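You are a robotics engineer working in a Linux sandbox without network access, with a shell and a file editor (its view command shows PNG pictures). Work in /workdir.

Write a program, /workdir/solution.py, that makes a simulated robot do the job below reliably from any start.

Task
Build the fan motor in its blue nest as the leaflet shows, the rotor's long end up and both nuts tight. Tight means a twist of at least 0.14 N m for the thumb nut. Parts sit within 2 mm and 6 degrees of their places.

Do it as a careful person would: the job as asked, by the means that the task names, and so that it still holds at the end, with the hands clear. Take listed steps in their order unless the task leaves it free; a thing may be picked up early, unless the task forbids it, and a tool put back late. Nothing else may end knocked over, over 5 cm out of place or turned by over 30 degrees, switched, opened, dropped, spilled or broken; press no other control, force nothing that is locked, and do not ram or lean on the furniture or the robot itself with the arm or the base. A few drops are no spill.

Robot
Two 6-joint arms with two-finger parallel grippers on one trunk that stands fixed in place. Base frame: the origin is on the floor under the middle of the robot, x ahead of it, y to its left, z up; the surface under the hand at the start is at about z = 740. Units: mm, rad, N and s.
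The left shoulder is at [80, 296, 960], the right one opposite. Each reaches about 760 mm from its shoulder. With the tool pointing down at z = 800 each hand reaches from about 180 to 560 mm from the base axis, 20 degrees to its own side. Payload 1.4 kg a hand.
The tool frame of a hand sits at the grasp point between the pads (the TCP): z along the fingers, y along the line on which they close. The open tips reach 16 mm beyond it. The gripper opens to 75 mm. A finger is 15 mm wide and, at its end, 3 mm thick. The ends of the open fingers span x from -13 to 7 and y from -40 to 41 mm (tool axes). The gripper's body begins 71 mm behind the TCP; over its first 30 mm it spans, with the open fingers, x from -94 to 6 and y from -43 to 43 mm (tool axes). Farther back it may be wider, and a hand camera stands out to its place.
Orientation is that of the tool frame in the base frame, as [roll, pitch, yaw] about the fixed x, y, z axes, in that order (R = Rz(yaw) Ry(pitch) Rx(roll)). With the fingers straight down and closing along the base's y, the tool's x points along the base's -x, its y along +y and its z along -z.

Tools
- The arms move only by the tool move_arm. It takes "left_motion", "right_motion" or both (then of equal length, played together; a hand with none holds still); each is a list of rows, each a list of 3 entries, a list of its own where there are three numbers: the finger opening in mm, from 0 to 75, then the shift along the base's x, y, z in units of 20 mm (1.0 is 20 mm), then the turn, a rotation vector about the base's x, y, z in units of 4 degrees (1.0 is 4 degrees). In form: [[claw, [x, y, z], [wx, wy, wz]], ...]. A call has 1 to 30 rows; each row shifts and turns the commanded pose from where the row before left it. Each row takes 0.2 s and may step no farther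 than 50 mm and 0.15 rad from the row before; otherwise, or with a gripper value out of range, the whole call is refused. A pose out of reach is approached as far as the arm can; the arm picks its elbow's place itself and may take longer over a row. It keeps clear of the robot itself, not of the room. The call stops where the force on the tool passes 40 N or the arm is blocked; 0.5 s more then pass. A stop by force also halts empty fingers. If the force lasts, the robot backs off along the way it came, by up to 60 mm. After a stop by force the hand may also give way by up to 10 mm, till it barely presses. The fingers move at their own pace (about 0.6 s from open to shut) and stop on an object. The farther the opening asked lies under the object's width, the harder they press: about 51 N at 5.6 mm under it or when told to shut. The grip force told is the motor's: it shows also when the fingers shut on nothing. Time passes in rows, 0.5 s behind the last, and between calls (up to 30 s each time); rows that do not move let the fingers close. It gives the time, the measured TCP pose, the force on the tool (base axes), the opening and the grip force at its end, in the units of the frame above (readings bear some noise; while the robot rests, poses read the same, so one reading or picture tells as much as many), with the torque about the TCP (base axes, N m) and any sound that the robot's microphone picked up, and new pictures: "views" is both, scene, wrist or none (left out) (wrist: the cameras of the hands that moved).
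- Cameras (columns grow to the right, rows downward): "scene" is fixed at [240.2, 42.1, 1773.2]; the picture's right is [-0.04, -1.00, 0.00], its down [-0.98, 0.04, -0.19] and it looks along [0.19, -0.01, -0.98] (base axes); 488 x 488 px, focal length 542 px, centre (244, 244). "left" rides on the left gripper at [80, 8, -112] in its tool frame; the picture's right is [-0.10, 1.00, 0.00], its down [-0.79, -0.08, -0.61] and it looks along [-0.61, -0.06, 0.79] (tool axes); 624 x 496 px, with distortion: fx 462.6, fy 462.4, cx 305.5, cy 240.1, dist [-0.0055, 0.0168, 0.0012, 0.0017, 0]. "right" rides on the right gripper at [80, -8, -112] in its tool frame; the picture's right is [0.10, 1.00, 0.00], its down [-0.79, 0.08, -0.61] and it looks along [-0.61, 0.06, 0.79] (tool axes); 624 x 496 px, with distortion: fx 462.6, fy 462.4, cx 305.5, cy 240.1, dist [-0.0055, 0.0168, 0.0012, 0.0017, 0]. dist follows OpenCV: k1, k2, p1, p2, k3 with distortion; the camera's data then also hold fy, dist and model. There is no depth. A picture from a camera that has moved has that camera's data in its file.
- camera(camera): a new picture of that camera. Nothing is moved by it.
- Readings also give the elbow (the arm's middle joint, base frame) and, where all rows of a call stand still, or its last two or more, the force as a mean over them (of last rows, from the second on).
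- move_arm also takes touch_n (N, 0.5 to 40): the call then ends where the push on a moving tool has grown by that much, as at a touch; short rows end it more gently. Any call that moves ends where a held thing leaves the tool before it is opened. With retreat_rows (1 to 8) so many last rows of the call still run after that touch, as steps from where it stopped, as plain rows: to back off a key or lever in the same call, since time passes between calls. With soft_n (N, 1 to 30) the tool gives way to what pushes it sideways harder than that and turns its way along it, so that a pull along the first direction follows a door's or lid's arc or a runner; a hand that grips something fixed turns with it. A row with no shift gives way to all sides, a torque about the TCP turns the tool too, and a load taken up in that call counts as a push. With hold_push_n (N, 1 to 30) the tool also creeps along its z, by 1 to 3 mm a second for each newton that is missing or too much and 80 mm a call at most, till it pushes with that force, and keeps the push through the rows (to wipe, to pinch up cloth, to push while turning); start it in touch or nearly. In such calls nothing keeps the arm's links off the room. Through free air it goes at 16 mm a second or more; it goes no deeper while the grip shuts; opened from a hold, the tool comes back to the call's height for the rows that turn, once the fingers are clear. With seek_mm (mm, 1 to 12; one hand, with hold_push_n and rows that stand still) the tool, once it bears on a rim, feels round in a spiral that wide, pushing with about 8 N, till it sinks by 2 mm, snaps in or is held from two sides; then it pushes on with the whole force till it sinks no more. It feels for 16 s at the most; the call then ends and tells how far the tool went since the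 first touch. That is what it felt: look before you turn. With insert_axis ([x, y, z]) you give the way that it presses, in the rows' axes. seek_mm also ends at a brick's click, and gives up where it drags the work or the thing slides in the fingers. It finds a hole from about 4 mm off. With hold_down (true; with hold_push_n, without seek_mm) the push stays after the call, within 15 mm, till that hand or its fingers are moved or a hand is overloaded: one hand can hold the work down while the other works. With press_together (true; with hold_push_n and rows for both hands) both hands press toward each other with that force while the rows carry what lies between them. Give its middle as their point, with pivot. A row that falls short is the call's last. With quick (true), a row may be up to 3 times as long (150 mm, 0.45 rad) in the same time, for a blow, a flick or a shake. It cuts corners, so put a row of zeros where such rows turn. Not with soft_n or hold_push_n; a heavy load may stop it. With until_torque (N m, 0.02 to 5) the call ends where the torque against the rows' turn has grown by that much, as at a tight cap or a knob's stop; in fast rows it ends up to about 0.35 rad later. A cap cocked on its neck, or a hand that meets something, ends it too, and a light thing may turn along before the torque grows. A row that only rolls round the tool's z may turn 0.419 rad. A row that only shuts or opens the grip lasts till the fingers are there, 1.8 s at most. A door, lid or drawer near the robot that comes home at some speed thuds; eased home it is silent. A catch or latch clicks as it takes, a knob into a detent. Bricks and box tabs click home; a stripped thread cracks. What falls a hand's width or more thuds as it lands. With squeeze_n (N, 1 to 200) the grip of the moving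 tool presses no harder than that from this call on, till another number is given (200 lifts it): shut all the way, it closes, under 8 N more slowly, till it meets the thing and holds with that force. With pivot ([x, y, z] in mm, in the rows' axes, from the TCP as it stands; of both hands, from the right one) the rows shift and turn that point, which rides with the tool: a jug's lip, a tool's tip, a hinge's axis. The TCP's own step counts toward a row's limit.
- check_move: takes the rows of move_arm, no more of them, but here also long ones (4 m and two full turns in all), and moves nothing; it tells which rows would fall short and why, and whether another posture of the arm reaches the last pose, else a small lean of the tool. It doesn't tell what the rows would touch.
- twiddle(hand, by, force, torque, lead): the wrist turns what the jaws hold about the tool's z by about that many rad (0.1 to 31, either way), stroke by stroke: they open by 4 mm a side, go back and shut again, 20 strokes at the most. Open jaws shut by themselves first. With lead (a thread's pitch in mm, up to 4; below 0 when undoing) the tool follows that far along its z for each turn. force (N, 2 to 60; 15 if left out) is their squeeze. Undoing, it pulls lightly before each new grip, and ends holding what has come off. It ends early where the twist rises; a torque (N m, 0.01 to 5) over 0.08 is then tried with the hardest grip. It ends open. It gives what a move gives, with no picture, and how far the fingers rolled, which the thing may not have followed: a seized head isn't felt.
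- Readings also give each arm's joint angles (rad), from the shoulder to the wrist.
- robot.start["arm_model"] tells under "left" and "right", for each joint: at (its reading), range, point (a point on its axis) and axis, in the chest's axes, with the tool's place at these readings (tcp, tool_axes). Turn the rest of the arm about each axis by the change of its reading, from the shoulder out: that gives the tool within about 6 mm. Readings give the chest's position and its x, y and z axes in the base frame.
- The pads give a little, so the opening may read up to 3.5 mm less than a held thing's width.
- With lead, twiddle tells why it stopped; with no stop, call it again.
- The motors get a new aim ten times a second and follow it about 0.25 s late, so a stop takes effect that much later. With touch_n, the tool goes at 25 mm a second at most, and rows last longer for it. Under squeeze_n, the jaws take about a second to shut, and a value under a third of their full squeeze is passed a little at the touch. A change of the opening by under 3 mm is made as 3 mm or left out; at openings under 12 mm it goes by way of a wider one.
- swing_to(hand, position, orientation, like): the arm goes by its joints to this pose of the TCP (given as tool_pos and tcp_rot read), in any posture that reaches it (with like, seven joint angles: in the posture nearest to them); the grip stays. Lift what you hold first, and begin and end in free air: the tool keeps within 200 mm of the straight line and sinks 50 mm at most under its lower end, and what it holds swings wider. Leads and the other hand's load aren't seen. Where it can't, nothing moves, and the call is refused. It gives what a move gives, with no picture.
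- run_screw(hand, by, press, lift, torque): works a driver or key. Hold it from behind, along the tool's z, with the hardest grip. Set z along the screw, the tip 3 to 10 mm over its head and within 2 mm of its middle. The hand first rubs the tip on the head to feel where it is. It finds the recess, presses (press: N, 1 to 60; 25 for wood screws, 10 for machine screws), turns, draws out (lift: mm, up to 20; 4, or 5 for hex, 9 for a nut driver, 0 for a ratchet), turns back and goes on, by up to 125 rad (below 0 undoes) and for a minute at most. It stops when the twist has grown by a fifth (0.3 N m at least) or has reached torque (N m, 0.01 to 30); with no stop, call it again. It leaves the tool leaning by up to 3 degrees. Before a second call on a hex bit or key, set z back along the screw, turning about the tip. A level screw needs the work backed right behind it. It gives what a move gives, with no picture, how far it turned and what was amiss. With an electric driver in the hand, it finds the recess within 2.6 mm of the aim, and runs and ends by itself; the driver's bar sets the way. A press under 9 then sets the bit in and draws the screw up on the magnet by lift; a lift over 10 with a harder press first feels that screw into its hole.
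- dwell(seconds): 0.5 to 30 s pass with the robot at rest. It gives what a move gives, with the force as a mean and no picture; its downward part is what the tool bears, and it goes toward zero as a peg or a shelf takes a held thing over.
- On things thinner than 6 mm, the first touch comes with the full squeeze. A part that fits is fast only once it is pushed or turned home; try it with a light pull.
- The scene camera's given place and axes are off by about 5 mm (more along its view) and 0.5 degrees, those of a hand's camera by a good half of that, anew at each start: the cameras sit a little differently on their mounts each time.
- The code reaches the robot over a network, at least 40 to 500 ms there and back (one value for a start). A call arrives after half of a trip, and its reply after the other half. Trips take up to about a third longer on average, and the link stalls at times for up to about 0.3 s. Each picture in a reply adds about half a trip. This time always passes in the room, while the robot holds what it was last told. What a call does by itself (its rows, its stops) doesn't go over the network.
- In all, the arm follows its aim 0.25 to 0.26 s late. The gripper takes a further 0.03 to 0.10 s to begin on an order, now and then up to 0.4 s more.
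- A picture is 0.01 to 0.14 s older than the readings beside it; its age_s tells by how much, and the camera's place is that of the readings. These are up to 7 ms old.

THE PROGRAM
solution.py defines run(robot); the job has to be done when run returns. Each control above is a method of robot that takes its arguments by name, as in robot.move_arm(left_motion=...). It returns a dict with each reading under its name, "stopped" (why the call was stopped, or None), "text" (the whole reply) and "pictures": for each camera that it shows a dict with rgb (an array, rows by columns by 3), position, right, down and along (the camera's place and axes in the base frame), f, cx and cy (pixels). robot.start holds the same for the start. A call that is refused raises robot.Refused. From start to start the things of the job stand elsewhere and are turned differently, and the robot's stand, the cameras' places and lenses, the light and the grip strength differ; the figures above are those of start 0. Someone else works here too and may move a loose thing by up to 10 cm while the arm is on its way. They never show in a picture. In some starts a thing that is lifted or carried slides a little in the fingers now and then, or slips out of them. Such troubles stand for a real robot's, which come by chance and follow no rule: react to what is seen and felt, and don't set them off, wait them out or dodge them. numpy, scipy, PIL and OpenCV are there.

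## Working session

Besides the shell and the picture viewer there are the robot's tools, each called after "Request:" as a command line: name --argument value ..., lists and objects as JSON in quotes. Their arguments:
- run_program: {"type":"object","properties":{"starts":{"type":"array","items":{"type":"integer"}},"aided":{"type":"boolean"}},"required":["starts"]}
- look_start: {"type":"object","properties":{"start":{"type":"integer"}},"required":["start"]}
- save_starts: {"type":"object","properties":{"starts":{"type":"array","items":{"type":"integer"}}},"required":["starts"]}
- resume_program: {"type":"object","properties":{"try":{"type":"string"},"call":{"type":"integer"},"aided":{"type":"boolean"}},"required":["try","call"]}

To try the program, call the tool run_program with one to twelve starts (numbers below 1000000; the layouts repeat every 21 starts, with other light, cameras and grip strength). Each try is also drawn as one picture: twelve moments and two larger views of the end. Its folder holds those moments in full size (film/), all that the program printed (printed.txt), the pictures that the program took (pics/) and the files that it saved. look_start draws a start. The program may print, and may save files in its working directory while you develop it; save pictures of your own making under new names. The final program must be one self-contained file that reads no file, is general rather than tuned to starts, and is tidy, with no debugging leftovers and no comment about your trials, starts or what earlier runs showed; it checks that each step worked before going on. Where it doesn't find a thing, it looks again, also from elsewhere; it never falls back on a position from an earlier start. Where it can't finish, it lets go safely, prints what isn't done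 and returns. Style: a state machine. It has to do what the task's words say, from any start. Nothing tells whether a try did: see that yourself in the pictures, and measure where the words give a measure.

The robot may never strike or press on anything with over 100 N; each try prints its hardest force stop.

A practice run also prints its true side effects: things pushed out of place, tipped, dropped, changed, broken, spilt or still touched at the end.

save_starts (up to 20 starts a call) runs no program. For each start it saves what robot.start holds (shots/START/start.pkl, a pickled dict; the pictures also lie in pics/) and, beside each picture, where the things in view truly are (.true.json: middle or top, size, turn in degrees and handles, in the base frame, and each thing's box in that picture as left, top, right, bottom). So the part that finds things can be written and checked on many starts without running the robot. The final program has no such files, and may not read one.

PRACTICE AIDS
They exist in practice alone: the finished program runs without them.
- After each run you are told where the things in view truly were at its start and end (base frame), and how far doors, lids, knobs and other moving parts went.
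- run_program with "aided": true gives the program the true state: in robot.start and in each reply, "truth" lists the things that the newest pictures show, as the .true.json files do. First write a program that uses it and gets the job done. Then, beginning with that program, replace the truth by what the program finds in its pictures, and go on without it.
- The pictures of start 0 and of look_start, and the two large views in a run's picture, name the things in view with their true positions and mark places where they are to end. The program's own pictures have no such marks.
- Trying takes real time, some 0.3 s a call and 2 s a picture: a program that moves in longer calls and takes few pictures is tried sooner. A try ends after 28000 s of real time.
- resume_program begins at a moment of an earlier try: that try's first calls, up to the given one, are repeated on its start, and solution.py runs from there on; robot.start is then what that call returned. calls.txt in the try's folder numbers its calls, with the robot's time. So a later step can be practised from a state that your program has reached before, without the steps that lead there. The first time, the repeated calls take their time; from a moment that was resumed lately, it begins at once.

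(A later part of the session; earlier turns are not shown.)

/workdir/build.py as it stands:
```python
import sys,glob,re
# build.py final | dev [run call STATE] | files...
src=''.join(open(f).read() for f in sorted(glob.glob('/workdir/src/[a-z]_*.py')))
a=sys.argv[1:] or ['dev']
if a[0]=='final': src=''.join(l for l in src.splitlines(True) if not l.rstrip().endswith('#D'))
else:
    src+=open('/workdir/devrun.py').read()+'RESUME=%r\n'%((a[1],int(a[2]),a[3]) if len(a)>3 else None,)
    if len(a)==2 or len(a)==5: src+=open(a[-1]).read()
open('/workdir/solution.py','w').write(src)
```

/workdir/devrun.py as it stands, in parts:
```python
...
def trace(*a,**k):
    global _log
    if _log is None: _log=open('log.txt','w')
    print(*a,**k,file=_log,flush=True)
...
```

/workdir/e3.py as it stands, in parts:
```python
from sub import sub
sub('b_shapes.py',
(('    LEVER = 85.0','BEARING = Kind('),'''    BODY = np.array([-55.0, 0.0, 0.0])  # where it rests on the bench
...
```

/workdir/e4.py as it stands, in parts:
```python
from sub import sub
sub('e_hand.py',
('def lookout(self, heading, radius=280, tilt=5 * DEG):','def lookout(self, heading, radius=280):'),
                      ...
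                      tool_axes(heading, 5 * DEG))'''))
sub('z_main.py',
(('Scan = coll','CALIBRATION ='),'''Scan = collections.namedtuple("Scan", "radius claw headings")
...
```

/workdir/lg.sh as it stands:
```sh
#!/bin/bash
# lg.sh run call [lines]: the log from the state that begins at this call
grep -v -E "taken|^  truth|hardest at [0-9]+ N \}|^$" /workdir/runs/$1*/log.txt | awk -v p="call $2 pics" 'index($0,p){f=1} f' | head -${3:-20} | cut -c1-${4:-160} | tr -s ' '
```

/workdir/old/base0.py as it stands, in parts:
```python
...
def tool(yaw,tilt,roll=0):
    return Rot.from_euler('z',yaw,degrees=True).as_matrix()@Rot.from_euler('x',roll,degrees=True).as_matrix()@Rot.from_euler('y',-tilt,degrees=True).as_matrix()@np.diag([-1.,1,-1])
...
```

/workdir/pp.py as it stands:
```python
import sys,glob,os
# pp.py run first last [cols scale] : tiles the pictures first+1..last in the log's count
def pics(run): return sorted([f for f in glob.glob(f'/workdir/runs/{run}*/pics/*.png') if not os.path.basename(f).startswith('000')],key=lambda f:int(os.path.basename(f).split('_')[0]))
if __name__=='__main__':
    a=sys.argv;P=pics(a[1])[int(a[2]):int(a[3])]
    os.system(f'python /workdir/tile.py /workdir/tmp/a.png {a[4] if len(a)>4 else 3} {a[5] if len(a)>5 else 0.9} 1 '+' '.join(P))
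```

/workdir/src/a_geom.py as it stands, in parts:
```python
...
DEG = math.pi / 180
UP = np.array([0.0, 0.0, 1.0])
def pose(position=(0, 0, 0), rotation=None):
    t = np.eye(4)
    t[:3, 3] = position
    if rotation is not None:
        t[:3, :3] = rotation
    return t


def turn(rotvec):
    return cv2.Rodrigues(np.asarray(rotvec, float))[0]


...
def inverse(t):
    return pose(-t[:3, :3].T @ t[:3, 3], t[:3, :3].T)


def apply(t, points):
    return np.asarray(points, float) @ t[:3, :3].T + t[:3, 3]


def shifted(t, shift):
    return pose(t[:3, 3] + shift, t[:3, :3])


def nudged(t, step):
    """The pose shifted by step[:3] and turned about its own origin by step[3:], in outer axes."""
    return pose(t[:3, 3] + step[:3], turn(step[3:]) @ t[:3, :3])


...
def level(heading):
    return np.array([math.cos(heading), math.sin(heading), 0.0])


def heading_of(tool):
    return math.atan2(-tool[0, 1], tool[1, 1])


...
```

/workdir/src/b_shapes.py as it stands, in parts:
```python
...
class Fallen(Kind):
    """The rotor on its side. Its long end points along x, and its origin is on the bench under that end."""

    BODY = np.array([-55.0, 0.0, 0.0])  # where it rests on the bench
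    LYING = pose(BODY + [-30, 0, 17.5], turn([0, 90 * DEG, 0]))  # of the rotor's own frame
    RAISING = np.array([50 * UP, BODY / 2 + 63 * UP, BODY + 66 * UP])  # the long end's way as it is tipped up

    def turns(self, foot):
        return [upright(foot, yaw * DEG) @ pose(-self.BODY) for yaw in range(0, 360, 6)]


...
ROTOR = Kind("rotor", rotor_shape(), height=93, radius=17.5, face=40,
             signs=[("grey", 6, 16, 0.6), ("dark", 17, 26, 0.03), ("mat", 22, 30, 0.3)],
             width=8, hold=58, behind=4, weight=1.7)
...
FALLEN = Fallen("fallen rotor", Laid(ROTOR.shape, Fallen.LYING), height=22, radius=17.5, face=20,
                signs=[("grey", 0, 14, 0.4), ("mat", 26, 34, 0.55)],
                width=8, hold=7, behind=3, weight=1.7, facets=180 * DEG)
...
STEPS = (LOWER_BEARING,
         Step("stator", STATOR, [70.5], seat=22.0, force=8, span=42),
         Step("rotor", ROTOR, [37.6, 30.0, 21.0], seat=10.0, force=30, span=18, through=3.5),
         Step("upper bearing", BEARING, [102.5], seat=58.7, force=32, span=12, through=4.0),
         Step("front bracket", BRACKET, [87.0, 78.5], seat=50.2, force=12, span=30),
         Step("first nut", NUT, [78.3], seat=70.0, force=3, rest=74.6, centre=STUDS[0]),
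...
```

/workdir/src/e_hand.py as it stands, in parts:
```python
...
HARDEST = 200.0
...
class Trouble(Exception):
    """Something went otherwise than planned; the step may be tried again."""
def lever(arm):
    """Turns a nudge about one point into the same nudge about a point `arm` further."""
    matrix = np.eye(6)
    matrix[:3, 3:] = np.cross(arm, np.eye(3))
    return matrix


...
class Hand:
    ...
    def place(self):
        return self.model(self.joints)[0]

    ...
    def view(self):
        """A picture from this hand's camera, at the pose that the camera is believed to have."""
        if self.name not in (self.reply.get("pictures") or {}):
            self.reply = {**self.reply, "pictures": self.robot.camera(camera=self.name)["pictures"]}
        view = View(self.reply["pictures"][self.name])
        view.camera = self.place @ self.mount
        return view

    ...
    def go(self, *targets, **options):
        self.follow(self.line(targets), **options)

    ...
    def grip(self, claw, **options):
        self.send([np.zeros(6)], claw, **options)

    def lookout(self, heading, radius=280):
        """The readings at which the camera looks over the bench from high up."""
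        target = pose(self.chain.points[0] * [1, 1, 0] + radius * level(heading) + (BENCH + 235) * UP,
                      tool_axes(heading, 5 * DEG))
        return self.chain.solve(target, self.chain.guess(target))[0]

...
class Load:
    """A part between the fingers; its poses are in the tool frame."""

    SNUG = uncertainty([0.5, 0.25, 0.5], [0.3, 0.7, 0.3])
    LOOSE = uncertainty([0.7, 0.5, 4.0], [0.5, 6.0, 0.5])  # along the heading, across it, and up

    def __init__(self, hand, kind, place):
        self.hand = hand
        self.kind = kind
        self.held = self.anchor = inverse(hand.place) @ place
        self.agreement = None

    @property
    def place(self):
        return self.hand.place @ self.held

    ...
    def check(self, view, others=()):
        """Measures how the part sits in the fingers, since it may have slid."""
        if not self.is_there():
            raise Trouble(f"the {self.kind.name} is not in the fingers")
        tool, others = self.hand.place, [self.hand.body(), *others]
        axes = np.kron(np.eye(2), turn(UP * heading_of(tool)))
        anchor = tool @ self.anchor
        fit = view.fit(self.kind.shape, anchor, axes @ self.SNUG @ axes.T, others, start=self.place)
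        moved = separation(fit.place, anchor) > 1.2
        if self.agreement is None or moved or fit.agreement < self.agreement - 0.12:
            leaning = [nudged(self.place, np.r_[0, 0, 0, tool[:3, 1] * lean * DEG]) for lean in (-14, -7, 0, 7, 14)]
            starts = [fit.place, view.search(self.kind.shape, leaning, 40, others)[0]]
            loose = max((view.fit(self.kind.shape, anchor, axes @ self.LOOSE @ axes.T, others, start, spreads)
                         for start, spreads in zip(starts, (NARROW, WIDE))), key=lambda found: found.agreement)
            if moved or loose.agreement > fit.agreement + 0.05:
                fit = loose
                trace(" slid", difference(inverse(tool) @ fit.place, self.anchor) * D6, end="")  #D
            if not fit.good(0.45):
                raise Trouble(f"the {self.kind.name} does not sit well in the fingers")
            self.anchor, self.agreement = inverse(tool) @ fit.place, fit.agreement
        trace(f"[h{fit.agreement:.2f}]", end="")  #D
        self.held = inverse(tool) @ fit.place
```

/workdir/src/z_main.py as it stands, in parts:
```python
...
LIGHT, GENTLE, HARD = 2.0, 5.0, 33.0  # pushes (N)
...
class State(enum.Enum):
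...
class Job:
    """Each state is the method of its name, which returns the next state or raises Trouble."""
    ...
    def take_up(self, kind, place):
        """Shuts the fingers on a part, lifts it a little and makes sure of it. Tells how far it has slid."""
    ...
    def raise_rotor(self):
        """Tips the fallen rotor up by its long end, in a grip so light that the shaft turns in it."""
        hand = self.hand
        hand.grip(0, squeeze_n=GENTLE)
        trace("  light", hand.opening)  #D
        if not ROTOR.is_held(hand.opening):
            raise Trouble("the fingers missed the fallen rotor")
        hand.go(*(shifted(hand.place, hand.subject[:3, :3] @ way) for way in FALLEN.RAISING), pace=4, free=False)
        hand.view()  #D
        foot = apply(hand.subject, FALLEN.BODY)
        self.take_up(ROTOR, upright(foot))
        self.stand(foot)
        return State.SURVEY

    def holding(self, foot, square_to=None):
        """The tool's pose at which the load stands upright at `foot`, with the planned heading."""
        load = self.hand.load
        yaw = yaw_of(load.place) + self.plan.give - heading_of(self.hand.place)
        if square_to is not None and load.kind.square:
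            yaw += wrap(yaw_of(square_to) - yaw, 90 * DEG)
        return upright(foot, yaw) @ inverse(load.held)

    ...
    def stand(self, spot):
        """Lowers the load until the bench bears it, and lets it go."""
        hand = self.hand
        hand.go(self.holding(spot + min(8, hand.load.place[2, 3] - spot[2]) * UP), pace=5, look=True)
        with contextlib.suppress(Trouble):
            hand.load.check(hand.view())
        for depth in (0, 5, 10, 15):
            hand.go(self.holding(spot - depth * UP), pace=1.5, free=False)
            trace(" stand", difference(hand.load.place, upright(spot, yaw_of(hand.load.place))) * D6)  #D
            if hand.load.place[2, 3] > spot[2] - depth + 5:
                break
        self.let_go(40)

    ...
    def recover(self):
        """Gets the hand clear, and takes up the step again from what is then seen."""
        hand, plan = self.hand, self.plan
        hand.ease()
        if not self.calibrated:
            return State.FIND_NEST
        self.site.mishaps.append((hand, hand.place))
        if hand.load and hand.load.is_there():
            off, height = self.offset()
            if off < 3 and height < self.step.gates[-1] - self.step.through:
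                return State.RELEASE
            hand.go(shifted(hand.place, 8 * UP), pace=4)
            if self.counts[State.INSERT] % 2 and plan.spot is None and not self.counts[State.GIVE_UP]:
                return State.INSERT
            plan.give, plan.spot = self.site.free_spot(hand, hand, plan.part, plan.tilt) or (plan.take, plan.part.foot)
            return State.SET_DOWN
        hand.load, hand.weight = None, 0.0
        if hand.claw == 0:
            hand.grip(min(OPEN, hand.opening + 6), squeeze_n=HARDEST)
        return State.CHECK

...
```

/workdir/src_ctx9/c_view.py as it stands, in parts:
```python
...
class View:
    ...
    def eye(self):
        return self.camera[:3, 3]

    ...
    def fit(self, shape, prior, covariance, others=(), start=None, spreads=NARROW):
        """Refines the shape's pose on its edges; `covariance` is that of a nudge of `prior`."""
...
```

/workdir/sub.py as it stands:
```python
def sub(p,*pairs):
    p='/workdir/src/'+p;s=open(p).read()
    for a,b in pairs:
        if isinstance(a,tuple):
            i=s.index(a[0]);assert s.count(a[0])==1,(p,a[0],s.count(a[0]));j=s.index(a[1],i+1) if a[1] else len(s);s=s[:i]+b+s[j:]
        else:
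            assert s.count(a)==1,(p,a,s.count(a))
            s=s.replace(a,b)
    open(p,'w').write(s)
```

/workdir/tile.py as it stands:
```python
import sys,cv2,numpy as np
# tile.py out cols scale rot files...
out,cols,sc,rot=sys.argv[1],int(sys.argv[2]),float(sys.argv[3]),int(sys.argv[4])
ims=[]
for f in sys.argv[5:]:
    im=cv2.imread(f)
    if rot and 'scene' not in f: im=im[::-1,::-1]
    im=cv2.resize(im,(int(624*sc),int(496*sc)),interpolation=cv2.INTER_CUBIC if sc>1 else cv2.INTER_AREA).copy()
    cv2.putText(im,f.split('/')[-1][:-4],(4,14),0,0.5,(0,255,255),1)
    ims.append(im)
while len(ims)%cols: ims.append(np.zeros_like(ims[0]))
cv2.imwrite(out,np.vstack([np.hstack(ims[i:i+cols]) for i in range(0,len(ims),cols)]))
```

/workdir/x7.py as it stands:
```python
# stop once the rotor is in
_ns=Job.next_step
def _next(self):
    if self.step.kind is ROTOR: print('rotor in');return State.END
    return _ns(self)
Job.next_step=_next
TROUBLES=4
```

Request:
resume_program --try "059_start115" --call 115 --aided true

```text
start 115: the program ran to its end; ended at 387 s after 120 calls; force stops 0; side effects: mo rotor is still touched; picture: runs/062_start115/film.png
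truly, at the start (base frame, mm): ball bearing middle [447.0, 14.0, 743.0], turned -66.0 degrees; ball bearing middle [522.0, 347.0, 743.0], turned 114.0 degrees; wound stator middle [660.0, 298.0, 758.0], turned 90.0 degrees; rotor middle [377.0, 37.0, 786.0], turned -85.0 degrees; front motor bracket middle [386.0, 133.0, 752.0], turned 27.0 degrees; thumb nut middle [391.0, 314.0, 746.0], turned 116.0 degrees; thumb nut middle [504.0, -53.0, 746.0], turned 100.0 degrees; rear motor bracket middle [535.0, 190.0, 783.0], turned -90.0 degrees
truly, at the end (base frame, mm): ball bearing middle [534.0, 190.0, 757.0], turned -72.0 degrees; ball bearing middle [522.0, 347.0, 743.0], turned 114.0 degrees; wound stator middle [534.0, 190.0, 780.0], turned 90.0 degrees; rotor middle [452.0, 65.0, 757.0], turned -67.0 degrees; front motor bracket middle [386.0, 133.0, 752.0], turned 27.0 degrees; thumb nut middle [391.0, 314.0, 746.0], turned 116.0 degrees; thumb nut middle [504.0, -53.0, 746.0], turned 100.0 degrees; rear motor bracket middle [535.0, 190.0, 783.0], turned -90.0 degrees; motor leaflet middle [812.0, 195.0, 873.0], turned -90.0 degrees
0 1 14 [(7.2, 26.3), (7.0, 44.6), (7.3, 18.8), (7.0, 45.0), (7.3, 19.6), (7.0, 44.9)]
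0 4 14 [(7.3, 19.1), (7.0, 44.9), (7.3, 19.2), (7.0, 45.3), (7.0, 43.5), (7.3, 19.0)]
0 10 14 [(7.0, 44.4), (7.3, 19.4), (7.0, 43.3), (7.3, 18.6), (7.0, 42.2), (7.5, 8.0)]
0 4 28 [(7.7, 2.7), (7.0, 42.6), (7.0, 38.6), (7.3, 17.6), (7.2, 31.4), (7.2, 35.6)]
0 10 28 [(7.5, 10.7), (7.2, 27.9), (7.2, 35.1), (7.2, 54.4), (7.3, 18.3), (7.4, 14.4)]
5 4 14 [(7.0, 44.9), (7.3, 18.6), (7.0, 44.4), (7.3, 19.6), (7.0, 45.4), (7.3, 19.6)]
6.5 4 14 [(7.4, 15.4), (7.3, 18.1), (7.4, 15.6), (7.3, 19.6), (7.5, 5.4), (7.0, 44.7)]
7 4 14 [(7.3, 18.6), (7.4, 14.6), (7.4, 14.1), (7.4, 14.2), (7.4, 14.4), (7.4, 14.6)]
7 4 28 [(7.4, 14.2), (7.2, 29.7), (7.2, 35.8), (8.1, 0.1), (7.2, 35.9), (7.4, 17.6)]
7 200 14 [(7.5, 5.3), (7.5, 8.7), (7.5, 8.5)]
```

```bash
cd /workdir && cat > e5.py <<'EOF'
from sub import sub
sub('e_hand.py',
('    def lookout(','''    def pinch(self, width):
        """Grips a thin thing lightly. The squeeze comes out unevenly, so it is read and tried again."""
        claw = width - 0.9
        for _ in range(16):
            with contextlib.suppress(Trouble):
                self.grip(width + 6)
                self.grip(claw, squeeze_n=HARDEST)
                squeeze = self.reply[self.name + "_finger_force"]
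                trace(f" pinch {claw:.2f} {self.opening} {squeeze}", end="")  #D
                if 2.5 < squeeze < 10:
                    return
                claw += 0.1 if squeeze > 5 else -0.1
        raise Trouble(f"the {self.name} hand finds no light grip")

    def lookout('''))
sub('z_main.py',
(('        hand.grip(0, squeeze_n=GENTLE)','        hand.go(*(shifted'),'        hand.pinch(ROTOR.width)\n'),
('for depth in (0, 5, 10, 15):','for depth in range(0, 60, 5):'),
('if hand.claw == 0:','if hand.claw < ROTOR.width:'))
EOF
python e5.py; python build.py dev 059_start115 115 RAISE_ROTOR x7.py
```

```text
(no output)
```

Request:
resume_program --try "059_start115" --call 115 --aided true

```text
start 115: the program ran to its end; ended at 476 s after 111 calls; force stops 0; side effects: none; picture: runs/063_start115/film.png
truly, at the start (base frame, mm): ball bearing middle [447.0, 14.0, 743.0], turned -66.0 degrees; ball bearing middle [522.0, 347.0, 743.0], turned 114.0 degrees; wound stator middle [660.0, 298.0, 758.0], turned 90.0 degrees; rotor middle [377.0, 37.0, 786.0], turned -85.0 degrees; front motor bracket middle [386.0, 133.0, 752.0], turned 27.0 degrees; thumb nut middle [391.0, 314.0, 746.0], turned 116.0 degrees; thumb nut middle [504.0, -53.0, 746.0], turned 100.0 degrees; rear motor bracket middle [535.0, 190.0, 783.0], turned -90.0 degrees
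truly, at the end (base frame, mm): ball bearing middle [534.0, 190.0, 757.0], turned -72.0 degrees; ball bearing middle [522.0, 347.0, 743.0], turned 114.0 degrees; wound stator middle [534.0, 190.0, 780.0], turned 90.0 degrees; rotor middle [404.0, -25.0, 758.0], turned -134.0 degrees; front motor bracket middle [386.0, 133.0, 752.0], turned 27.0 degrees; thumb nut middle [391.0, 314.0, 746.0], turned 116.0 degrees; thumb nut middle [504.0, -53.0, 746.0], turned 100.0 degrees; rear motor bracket middle [535.0, 190.0, 783.0], turned -90.0 degrees
Not done: rotor, upper bearing, front bracket, first nut, second nut. Last trouble: the rotor does not sit well in the fingers.
```

```bash
cd /workdir && ./lg.sh 063 115 40 170; python pp.py 063_start115 1 5 4 0.7
```

```text
== RAISE_ROTOR rotor call 115 pics 0 t 0 real 0
 closed 7.4 [38.5 -2.16 83.28]
 slid [ 0.78 0.58 0.29 -0.32 -0.79 0.1 ]
TROUBLE RAISE_ROTOR the rotor does not sit well in the fingers
== RECOVER rotor call 125 pics 2 t 253.0 real 13
== SET_DOWN rotor call 127 pics 2 t 255.7 real 14
 slid [ 4.89 -0.05 6.39 0.17 4.98 -0.07][h0.56] stand [ 0.29 1.96 -0.14 0.05 -0.02 -0. ]
 stand [-0.5 0.39 -4.16 -0.05 -0.01 -0. ]
 stand [-0.34 0.62 -4.64 -0.02 -0.05 0. ]
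== SURVEY rotor call 135 pics 3 t 273.6 real 24
 chart [('thumb nut', 390.0, 315.0), ('bearing', 520.0, 351.0), ('fallen rotor', 468.0, -36.0), ('front bracket', 390.0, 132.0), ('thumb nut', 507.0, -53.0)]
 plan left 0.7 [467.85 -35.79 739.99] [ 18. -40.79 -40.79] [426.21 0.14 739.99]
== PICK rotor call 141 pics 8 t 291.6 real 40
 see 0.83 [-0.5 -0.81 -0.43 0. -0.01 0. ] miss [-14.72 11.02 46.32 -0.63 0.38 0.14]
 see 0.78 [-0.52 -0.53 0.05 -0.02 -0.05 -0.04] miss [-1.35 -0.43 16.52 -0.56 0.01 -0.08]
 see 0.76 [ 0.3 0.22 0.32 -0.02 0.02 0. ] miss [ 1.74 -1.5 6.62 -0.56 -0.38 -0.01]
 see 0.76 [-0.12 0.3 0.04 0. 0.02 0. ] miss [ 0.41 -0.61 -0.51 -0.3 -0.13 -0. ]
== RAISE_ROTOR rotor call 146 pics 12 t 303.7 real 46
 closed 6.8 [33.32 2.05 84.54]
 slid [ 6.58 -0.02 12.9 -0.43 4.15 0.19]
TROUBLE RAISE_ROTOR the rotor does not sit well in the fingers
== RECOVER rotor call 152 pics 14 t 315.1 real 54
== SET_DOWN rotor call 154 pics 14 t 317.6 real 55
 slid [ 5.7 0.13 12.01 -0.36 1.42 0.14] stand [ 0.47 -0.56 1.04 -0.15 -0.17 -0. ]
 stand [ 0.82 -1.1 -0.95 -0.19 -0.15 -0. ]
 stand [ 0.91 -1.2 -1.25 -0.21 -0.16 -0. ]
== SURVEY rotor call 162 pics 15 t 331.4 real 62
 chart [('thumb nut', 509.0, -52.0), ('fallen rotor', 334.0, 3.0), ('thumb nut', 390.0, 314.0), ('bearing', 520.0, 351.0), ('front bracket', 389.0, 131.0), ('fallen roto
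 plan left 0.2 [414.62 -72.76 740. ] [ 18. -44.86 -44.86] [375.64 -33.96 740.01]
== PICK rotor call 177 pics 27 t 378.5 real 100
 see 0.79 [-0.06 -0.75 -0.33 -0. -0.01 -0.13] miss [-14.73 13.35 49.94 -0.58 -0.04 -0.2 ]
 see 0.8 [-0.25 -0.08 0.64 0. 0.01 -0.09] miss [-4.13 2.73 13.77 0. 0.49 -0.12]
 see 0.78 [-0.12 0.16 -0.19 -0.03 -0.03 -0.04] miss [ 1.44 -1.62 3.66 -0.21 -0.03 0.04]
 see 0.79 [ 0.16 -0.17 0.8 0.04 0.06 -0.02] miss [-0.31 0.12 0.02 -0.1 0.15 0.07]
== RAISE_ROTOR rotor call 182 pics 31 t 388.1 real 105
 closed 6.8 [32.95 0.76 85.28]
 slid [ 5.28 0.28 11.25 -0.12 3.5 0.04]
TROUBLE RAISE_ROTOR the rotor does not sit well in the fingers
== RECOVER rotor call 188 pics 33 t 399.5 real 114
== SET_DOWN rotor call 190 pics 33 t 402.0 real 115
```

View /workdir/tmp/a.png

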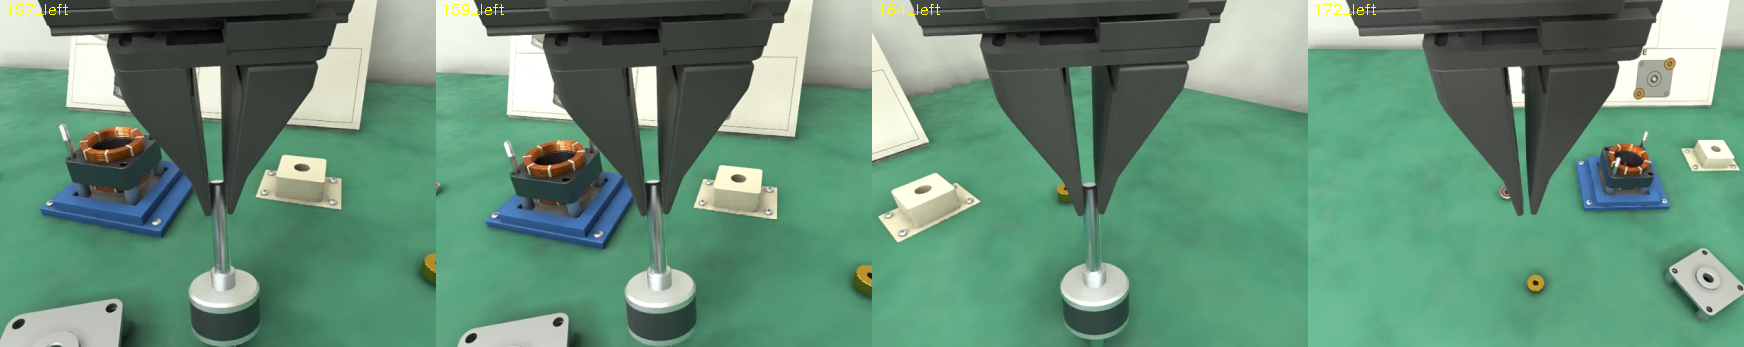

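```bash
cd /workdir && cat > e6.py <<'EOF'
from sub import sub
sub('e_hand.py',
(('        axes = np.kron(np.eye(2), turn(UP * heading_of(tool)))','        fit = view.fit(self.kind.shape, anchor, axes @ self.SNUG'),'''        anchor, pads = tool @ self.anchor, tool @ self.PADS
        axes = lever(anchor[:3, 3] - pads[:3, 3]) @ np.kron(np.eye(2), turn(UP * heading_of(tool)))
'''),
('''[nudged(self.place, np.r_[0, 0, 0, tool[:3, 1] * lean * DEG]) for lean in (-14, -7, 0, 7, 14)]''',
 '''[pads @ pose(rotation=turn([0, lean * DEG, 0])) @ inverse(pads) @ self.place
                       for lean in range(-20, 21, 5)]'''),
('''across it, and up
''','''across it, and up
    PADS = pose([2, 0, 11])  # a load leans about this point
'''))
sub('z_main.py',
(('        hand.pinch(ROTOR.width)','    def holding'),'''        hand.pinch(ROTOR.width)
        start, lying = hand.place, hand.subject
        hand.go(*(shifted(start, lying[:3, :3] @ way) for way in FALLEN.RAISING), pace=4, free=False)
        hand.view()  #D
        self.take_up(ROTOR, shifted(lying @ FALLEN.HANGING, hand.place[:3, 3] - start[:3, 3]))
        self.stand(apply(lying, FALLEN.BODY))
        return State.SURVEY

'''))
sub('b_shapes.py',
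('''  # of the rotor's own frame
''','''  # the rotor's own frame
    HANGING = pose([0, 0, -67.5])  # the same if it hung from its long end
'''))
EOF
python e6.py; cat >> x7.py <<'EOF'
_lg=Job.let_go
def _let(self,rise):
    def show(w):
        r=self.robot.camera(camera=self.hand.name)
        trace(w,[(t['centre'],t.get('tilt')) for t in r.get('truth') or [] if t['name']=='rotor'])
    show('before');_lg(self,rise);show('after')
Job.let_go=_let
EOF
sed -i 's/ {squeeze}", end="")/ {squeeze}")/' src/e_hand.py
python build.py dev 059_start115 115 RAISE_ROTOR x7.py
```

```text
(no output)
```

Request:
resume_program --try "059_start115" --call 115 --aided true

```text
start 115: the program ran to its end; ended at 326 s after 49 calls; force stops 0; side effects: none; picture: runs/064_start115/film.png
truly, at the start (base frame, mm): ball bearing middle [447.0, 14.0, 743.0], turned -66.0 degrees; ball bearing middle [522.0, 347.0, 743.0], turned 114.0 degrees; wound stator middle [660.0, 298.0, 758.0], turned 90.0 degrees; rotor middle [377.0, 37.0, 786.0], turned -85.0 degrees; front motor bracket middle [386.0, 133.0, 752.0], turned 27.0 degrees; thumb nut middle [391.0, 314.0, 746.0], turned 116.0 degrees; thumb nut middle [504.0, -53.0, 746.0], turned 100.0 degrees; rear motor bracket middle [535.0, 190.0, 783.0], turned -90.0 degrees
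truly, at the end (base frame, mm): ball bearing middle [522.0, 347.0, 743.0], turned 114.0 degrees; wound stator middle [534.0, 190.0, 780.0], turned 90.0 degrees; rotor middle [534.0, 190.0, 796.0], turned -44.0 degrees; front motor bracket middle [386.0, 133.0, 752.0], turned 27.0 degrees; thumb nut middle [504.0, -53.0, 746.0], turned 100.0 degrees; rear motor bracket middle [535.0, 190.0, 783.0], turned -90.0 degrees; motor leaflet middle [812.0, 195.0, 873.0], turned -90.0 degrees
rotor in
```

```bash
cd /workdir && ./lg.sh 064 115 70 150 | grep -v -E "see|chart"
```

```text
== RAISE_ROTOR rotor call 115 pics 0 t 0 real 0
 pinch 7.10 7.5 2.2
 pinch 7.00 7.2 43.5
 pinch 7.10 7.5 7.4
 closed 7.4 [31. 0.05 87.41]
 slid [ 25.4 -0.18 -11.86 0.18 20.1 0.32][h0.90] at [56.4 -0.18 75.55]
[h0.90] stand [ 0.14 2.51 -0.16 0.45 -0.1 0. ]
 stand [ 0.5 2.44 -0.99 0.57 -0.13 0. ]
 stand [ 4.11 3.34 -1.63 0.75 -0.95 0. ]
before [([439.0, 63.0, 787.0], 3)]
after [([436.0, 63.0, 786.0], 0)]
== SURVEY rotor call 134 pics 5 t 267.7 real 23
 plan left 4.0 [442.12 64.1 739.99] [ 18. -52.5 -12.95] None
== PICK rotor call 140 pics 10 t 285.3 real 39
 closed 6.9 [22.06 0.26 73.27]
[h0.91] at [22.01 0.19 73.3 ]
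== INSERT rotor call 147 pics 15 t 298.8 real 47
[h0.91][0.92/65][0.83/216] hover (2.1234377703331666, 96.34014487338447)
[h0.90][0.83/92][0.81/327] -> [68.34] [ 0.2 -0. -0.1] [-0.3 -1.4 70. ] 
[h0.92][0.94/116][0.86/381] -> [47.6] [ 0.6 -0.2 -0. ] [ 0.7 0.6 47.1] 
[h0.88][0.92/114][0.85/383] -> [40.6] [ 0.4 -0.3 -0.2] [-0.1 -0.4 40.8] 
[h0.85][0.95/123][0.87/361] -> [38.6 34.1] [-0. -0.2 -0.1] [-0.3 -1.2 35.1] 
[h0.83][0.95/134][0.90/364] -> [34.61] [0.4 0.2 0. ] [-1.2 0.3 30. ] -2.0
[h0.82][0.96/137][0.89/365] -> [31. 26.5] [ 0.3 -0.1 0. ] [ 0.2 0. 28.7] -2.0
[h0.87][0.97/162][0.88/393] -> [25.72] [0.3 0.1 0. ] [ 0.1 -0.1 19.6] -2.0
[h0.81][0.97/181][0.83/377] -> [22. 17.5] [ 0.3 -0.2 0. ] [ 1. -0.5 11.4] -2.0
== RELEASE rotor call 156 pics 24 t 317.3 real 72
 pushed 7.0 [-2.7, 0.6, 5.1]
before [([534.0, 190.0, 796.0], 0)]
after [([534.0, 190.0, 796.0], 0)]
== CHECK rotor call 163 pics 26 t 324.2 real 84
[0.89/157][0.87/427] on stack 0.76 144 [-0.19 -0.16 9.05 -0.12 0.16 0. ]
== NEXT_STEP rotor call 164 pics 27 t 326.0 real 85
```

```bash
cd /workdir && cat > e7.py <<'EOF'
from sub import sub
sub('z_main.py',
('for depth in range(0, 60, 5):','for depth in range(0, 60, 4):'),
('spot[2] - depth + 5:','spot[2] - depth + 3.5:'))
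sub('b_shapes.py',
('RAISING = np.array([50 * UP, BODY / 2 + 63 * UP, BODY + 66 * UP])','RAISING = np.array([[0, 0, 52], [-28, 0, 64], [-70, 0, 67]])'))
EOF
python e7.py; cat > x9.py <<'EOF'
# topples the rotor, to practise standing it up
import random
def _T(self,w):
    r=self.robot.camera(camera=self.hand.name)
    print(w,[(*map(int,t['centre'][:2]),t.get('tilt')) for t in r.get('truth') or [] if t['name']=='rotor'],end=' ')
def _insert(self):
    hand=self.hand;self.cycles=getattr(self,'cycles',0)+1
    if self.cycles>4: _lg(self,40);return State.END
    hand.go(nudged(hand.place,np.r_[0,0,-16,level(random.uniform(0,6.3))*10*DEG]),pace=6,free=False)
    _lg(self,50);self.counts.clear();self.site.mishaps.clear();print('\n@%d tip'%self.robot.n,end=' ')
    return State.SURVEY
Job.insert=Job.set_down=_insert
_init=Job.__init__
def init(self,robot):
    _init(self,robot);self.steps=list(STEPS[2:])+[STEPS[1]]
Job.__init__=init
_lg=Job.let_go
def _let(self,rise):
    _T(self,'before');_lg(self,rise);_T(self,'after')
Job.let_go=_let
_rc=Job.recover
def _rec_(self):
    print('<<%d %s>>'%(self.robot.n,self.trouble[:50]),end=' ');return _rc(self)
Job.recover=_rec_
TROUBLES=3
EOF
python build.py dev x9.py
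```

```text
(no output)
```

Request:
run_program --starts '[21,22,23,24,25,26,27,29]' --aided true

```text
start 21: the program ran to its end; ended at 136 s after 65 calls; force stops 0; side effects: none; picture: runs/065_start21/film.png
truly, at the start (base frame, mm): ball bearing middle [375.0, 290.0, 743.0], turned 59.0 degrees; ball bearing middle [471.0, 242.0, 743.0], turned 153.0 degrees; wound stator middle [564.0, 305.0, 758.0], turned -24.0 degrees; rotor middle [667.0, 159.0, 786.0], turned -28.0 degrees; front motor bracket middle [454.0, -231.0, 752.0], turned 71.0 degrees; thumb nut middle [640.0, 85.0, 746.0], turned -143.0 degrees; thumb nut middle [513.0, -36.0, 746.0], turned 20.0 degrees; rear motor bracket middle [535.0, 90.0, 783.0], turned -90.0 degrees
truly, at the end (base frame, mm): ball bearing middle [375.0, 290.0, 743.0], turned 59.0 degrees; ball bearing middle [471.0, 242.0, 743.0], turned 153.0 degrees; wound stator middle [564.0, 305.0, 758.0], turned -24.0 degrees; rotor middle [609.0, 195.0, 758.0], turned 52.0 degrees; front motor bracket middle [454.0, -231.0, 752.0], turned 71.0 degrees; thumb nut middle [640.0, 85.0, 746.0], turned -143.0 degrees; thumb nut middle [513.0, -36.0, 746.0], turned 20.0 degrees; motor leaflet middle [810.0, 169.0, 873.0], turned -88.0 degrees; rear motor bracket middle [535.0, 90.0, 783.0], turned -90.0 degrees
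<<28 a pose is out of the left arm's reach>> 
@34 tip <<56 a pose is out of the left arm's reach>> <<58 a pose is out of the left arm's reach>> <<60 a pose is out of the left arm's reach>>

start 22: the program ran to its end; ended at 652 s after 272 calls; force stops 0; side effects: none; picture: runs/065_start22/film.png
truly, at the start (base frame, mm): ball bearing middle [447.0, 117.0, 743.0], turned 10.0 degrees; ball bearing middle [554.0, 414.0, 743.0], turned 34.0 degrees; wound stator middle [650.0, 172.0, 758.0], turned -180.0 degrees; rotor middle [419.0, 237.0, 786.0], turned -60.0 degrees; front motor bracket middle [553.0, -96.0, 752.0], turned 109.0 degrees; thumb nut middle [331.0, 111.0, 746.0], turned -154.0 degrees; thumb nut middle [543.0, -180.0, 746.0], turned -48.0 degrees; rear motor bracket middle [535.0, 190.0, 783.0], turned -90.0 degrees
truly, at the end (base frame, mm): ball bearing middle [447.0, 117.0, 743.0], turned 10.0 degrees; ball bearing middle [554.0, 414.0, 743.0], turned 34.0 degrees; wound stator middle [650.0, 172.0, 758.0], turned -180.0 degrees; rotor middle [374.0, 322.0, 786.0], turned -85.0 degrees; front motor bracket middle [553.0, -96.0, 752.0], turned 109.0 degrees; thumb nut middle [331.0, 111.0, 746.0], turned -154.0 degrees; thumb nut middle [543.0, -180.0, 746.0], turned -48.0 degrees; rear motor bracket middle [535.0, 190.0, 783.0], turned -90.0 degrees

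@31 tip before [(398, 256, 4)] after [(400, 254, 0)] 
@76 tip before [(429, 263, 5)] after [(481, 276, 90)] before [(468, 272, 4)] after [(464, 271, 0)] 
@150 tip before [(432, 290, 5)] after [(393, 327, 90)] before [(406, 315, 0)] after [(406, 315, 0)] 
@230 tip before [(378, 322, 3)] after [(375, 322, 0)]

start 23: the program ran to its end; ended at 386 s after 137 calls; force stops 0; side effects: none; picture: runs/065_start23/film.png
truly, at the start (base frame, mm): ball bearing middle [653.0, -1.0, 743.0], turned -92.0 degrees; ball bearing middle [451.0, 244.0, 743.0], turned 97.0 degrees; wound stator middle [550.0, 179.0, 758.0], turned 141.0 degrees; rotor middle [651.0, 152.0, 786.0], turned 0.0 degrees; front motor bracket middle [400.0, -45.0, 752.0], turned 44.0 degrees; thumb nut middle [461.0, 170.0, 746.0], turned -140.0 degrees; thumb nut middle [542.0, -231.0, 746.0], turned 5.0 degrees; rear motor bracket middle [535.0, 40.0, 783.0], turned -90.0 degrees
truly, at the end (base frame, mm): ball bearing middle [653.0, -1.0, 743.0], turned -92.0 degrees; ball bearing middle [451.0, 244.0, 743.0], turned 97.0 degrees; wound stator middle [550.0, 179.0, 758.0], turned 141.0 degrees; rotor middle [594.0, 165.0, 768.0], turned 3.0 degrees; front motor bracket middle [400.0, -45.0, 752.0], turned 44.0 degrees; thumb nut middle [461.0, 170.0, 746.0], turned -140.0 degrees; thumb nut middle [542.0, -231.0, 746.0], turned 5.0 degrees
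<<32 a pose is out of the left arm's reach>> <<34 a pose is out of the left arm's reach>> 
@40 tip <<62 no rotor stands on the bench>> <<86 no rotor stands on the bench>> <<111 no rotor stands on the bench>> Not done: rotor, upper bearing, front bracket, first nut, second nut, stator. Last trouble: no rotor stands on the bench.
<<135 no rotor stands on the bench>>

start 24: the program ran to its end; ended at 795 s after 338 calls; force stops 0; side effects: none; picture: runs/065_start24/film.png
truly, at the start (base frame, mm): ball bearing middle [472.0, 294.0, 743.0], turned -137.0 degrees; ball bearing middle [496.0, -4.0, 743.0], turned 70.0 degrees; wound stator middle [631.0, 168.0, 758.0], turned -161.0 degrees; rotor middle [515.0, -62.0, 786.0], turned -133.0 degrees; front motor bracket middle [390.0, -64.0, 752.0], turned 76.0 degrees; thumb nut middle [582.0, 289.0, 746.0], turned -27.0 degrees; thumb nut middle [424.0, 184.0, 746.0], turned -149.0 degrees; rear motor bracket middle [535.0, 140.0, 783.0], turned -90.0 degrees
truly, at the end (base frame, mm): ball bearing middle [472.0, 294.0, 743.0], turned -137.0 degrees; ball bearing middle [490.0, 9.0, 743.0], turned 75.0 degrees; wound stator middle [631.0, 168.0, 758.0], turned -161.0 degrees; rotor middle [494.0, -58.0, 787.0], turned -179.0 degrees; front motor bracket middle [390.0, -64.0, 752.0], turned 76.0 degrees; thumb nut middle [582.0, 289.0, 746.0], turned -27.0 degrees; rear motor bracket middle [535.0, 140.0, 783.0], turned -90.0 degrees; motor leaflet middle [821.0, 89.0, 873.0], turned -90.0 degrees
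<<31 a pose is out of the left arm's reach>> before [(539, -81, 2)] after [(538, -80, 1)] 
@80 tip before [(518, -51, 2)] after [(518, -52, 0)] 
@137 tip before [(488, -42, 1)] after [(488, -42, 0)] 
@181 tip <<224 the right hand finds no light grip>> <<235 the fallen rotor is no longer where it was>> <<284 the right hand finds no light grip>> before [(501, -63, 1)] after [(501, -63, 0)]

start 25: the program ran to its end; ended at 337 s after 195 calls; force stops 0; side effects: none; picture: runs/065_start25/film.png
truly, at the start (base frame, mm): ball bearing middle [394.0, -120.0, 743.0], turned -128.0 degrees; ball bearing middle [458.0, 155.0, 743.0], turned -105.0 degrees; wound stator middle [564.0, 141.0, 758.0], turned 31.0 degrees; rotor middle [668.0, 31.0, 786.0], turned 56.0 degrees; front motor bracket middle [362.0, -219.0, 752.0], turned 57.0 degrees; thumb nut middle [449.0, -50.0, 746.0], turned -62.0 degrees; thumb nut middle [336.0, -56.0, 746.0], turned -129.0 degrees; rear motor bracket middle [535.0, -10.0, 783.0], turned -90.0 degrees
truly, at the end (base frame, mm): ball bearing middle [394.0, -120.0, 743.0], turned -128.0 degrees; ball bearing middle [458.0, 155.0, 743.0], turned -105.0 degrees; wound stator middle [564.0, 141.0, 758.0], turned 31.0 degrees; rotor middle [610.0, 45.0, 757.0], turned 79.0 degrees; front motor bracket middle [362.0, -219.0, 752.0], turned 57.0 degrees; thumb nut middle [449.0, -50.0, 746.0], turned -62.0 degrees; thumb nut middle [336.0, -56.0, 746.0], turned -129.0 degrees; rear motor bracket middle [535.0, -10.0, 783.0], turned -90.0 degrees

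@32 tip <<66 the fingers do not get round the fallen rotor>> <<104 the fingers do not get round the fallen rotor>> <<146 the fingers missed the rotor>> Not done: rotor, upper bearing, front bracket, first nut, second nut, stator. Last trouble: the fingers do not get round the fallen rotor.
<<192 the fingers do not get round the fallen rotor>>

start 26: the program ran to its end; ended at 181 s after 82 calls; force stops 0; side effects: none; picture: runs/065_start26/film.png
truly, at the start (base frame, mm): ball bearing middle [431.0, -84.0, 743.0], turned 134.0 degrees; ball bearing middle [648.0, 218.0, 743.0], turned 31.0 degrees; wound stator middle [393.0, 3.0, 758.0], turned -178.0 degrees; rotor middle [619.0, 61.0, 786.0], turned 45.0 degrees; front motor bracket middle [424.0, -304.0, 752.0], turned -109.0 degrees; thumb nut middle [655.0, -30.0, 746.0], turned -157.0 degrees; thumb nut middle [518.0, -383.0, 746.0], turned 24.0 degrees; rear motor bracket middle [535.0, -10.0, 783.0], turned -90.0 degrees
truly, at the end (base frame, mm): ball bearing middle [431.0, -84.0, 743.0], turned 134.0 degrees; ball bearing middle [648.0, 218.0, 743.0], turned 31.0 degrees; wound stator middle [393.0, 3.0, 758.0], turned -178.0 degrees; rotor middle [578.0, 73.0, 786.0], turned 44.0 degrees; front motor bracket middle [424.0, -304.0, 752.0], turned -109.0 degrees; thumb nut middle [655.0, -30.0, 746.0], turned -157.0 degrees; thumb nut middle [518.0, -383.0, 746.0], turned 24.0 degrees; rear motor bracket middle [535.0, -10.0, 783.0], turned -90.0 degrees; motor leaflet middle [816.0, 29.0, 873.0], turned -92.0 degrees
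<<27 a pose is out of the left arm's reach>> <<29 a pose is out of the left arm's reach>> <<31 a pose is out of the left arm's reach>> 
@37 tip before [(586, 69, 0)] after [(586, 69, 0)]

start 27: the program ran to its end; ended at 532 s after 220 calls; force stops 0; side effects: none; picture: runs/065_start27/film.png
truly, at the start (base frame, mm): ball bearing middle [424.0, -34.0, 743.0], turned -44.0 degrees; ball bearing middle [519.0, 102.0, 743.0], turned 67.0 degrees; wound stator middle [565.0, 215.0, 758.0], turned -113.0 degrees; rotor middle [461.0, 23.0, 786.0], turned -98.0 degrees; front motor bracket middle [548.0, -287.0, 752.0], turned -144.0 degrees; thumb nut middle [431.0, 91.0, 746.0], turned -148.0 degrees; thumb nut middle [600.0, 130.0, 746.0], turned 106.0 degrees; rear motor bracket middle [585.0, -10.0, 783.0], turned -90.0 degrees
truly, at the end (base frame, mm): ball bearing middle [424.0, -34.0, 743.0], turned -44.0 degrees; ball bearing middle [522.0, 104.0, 743.0], turned 70.0 degrees; wound stator middle [565.0, 215.0, 758.0], turned -113.0 degrees; rotor middle [387.0, -24.0, 786.0], turned -66.0 degrees; front motor bracket middle [548.0, -287.0, 752.0], turned -144.0 degrees; thumb nut middle [431.0, 91.0, 746.0], turned -148.0 degrees; thumb nut middle [600.0, 130.0, 746.0], turned 106.0 degrees; rear motor bracket middle [585.0, -10.0, 783.0], turned -90.0 degrees

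@31 tip before [(475, 45, 3)] after [(474, 43, 1)] 
@91 tip before [(439, 24, 1)] after [(439, 25, 0)] 
@134 tip before [(412, 4, 0)] after [(412, 4, 0)] 
@178 tip before [(389, -21, 1)] after [(390, -20, 0)]

start 29: the program ran to its end; ended at 559 s after 244 calls; force stops 0; side effects: none; picture: runs/065_start29/film.png
truly, at the start (base frame, mm): ball bearing middle [688.0, 43.0, 743.0], turned -108.0 degrees; ball bearing middle [368.0, 77.0, 743.0], turned 169.0 degrees; wound stator middle [531.0, 164.0, 758.0], turned 123.0 degrees; rotor middle [414.0, 21.0, 786.0], turned 66.0 degrees; front motor bracket middle [426.0, -86.0, 752.0], turned -178.0 degrees; thumb nut middle [465.0, 79.0, 746.0], turned 5.0 degrees; thumb nut middle [368.0, -227.0, 746.0], turned -146.0 degrees; rear motor bracket middle [535.0, -10.0, 783.0], turned -90.0 degrees
truly, at the end (base frame, mm): ball bearing middle [688.0, 43.0, 743.0], turned -108.0 degrees; ball bearing middle [368.0, 77.0, 743.0], turned 169.0 degrees; wound stator middle [531.0, 164.0, 758.0], turned 123.0 degrees; rotor middle [423.0, -4.0, 786.0], turned 80.0 degrees; front motor bracket middle [429.0, -94.0, 752.0], turned -167.0 degrees; thumb nut middle [465.0, 79.0, 746.0], turned 5.0 degrees; thumb nut middle [368.0, -227.0, 746.0], turned -146.0 degrees; rear motor bracket middle [535.0, -10.0, 783.0], turned -90.0 degrees; motor leaflet middle [819.0, -77.0, 873.0], turned -91.0 degrees

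@31 tip before [(436, 1, 4)] after [(434, 3, 0)] 
@75 tip before [(414, -25, 0)] after [(414, -25, 0)] 
@120 tip <<142 stopped in row 5 (right hand): the held thing left>> before [(409, -14, 2)] after [(408, -15, 0)] 
@193 tip before [(427, 0, 4)] after [(425, -3, 0)]
```

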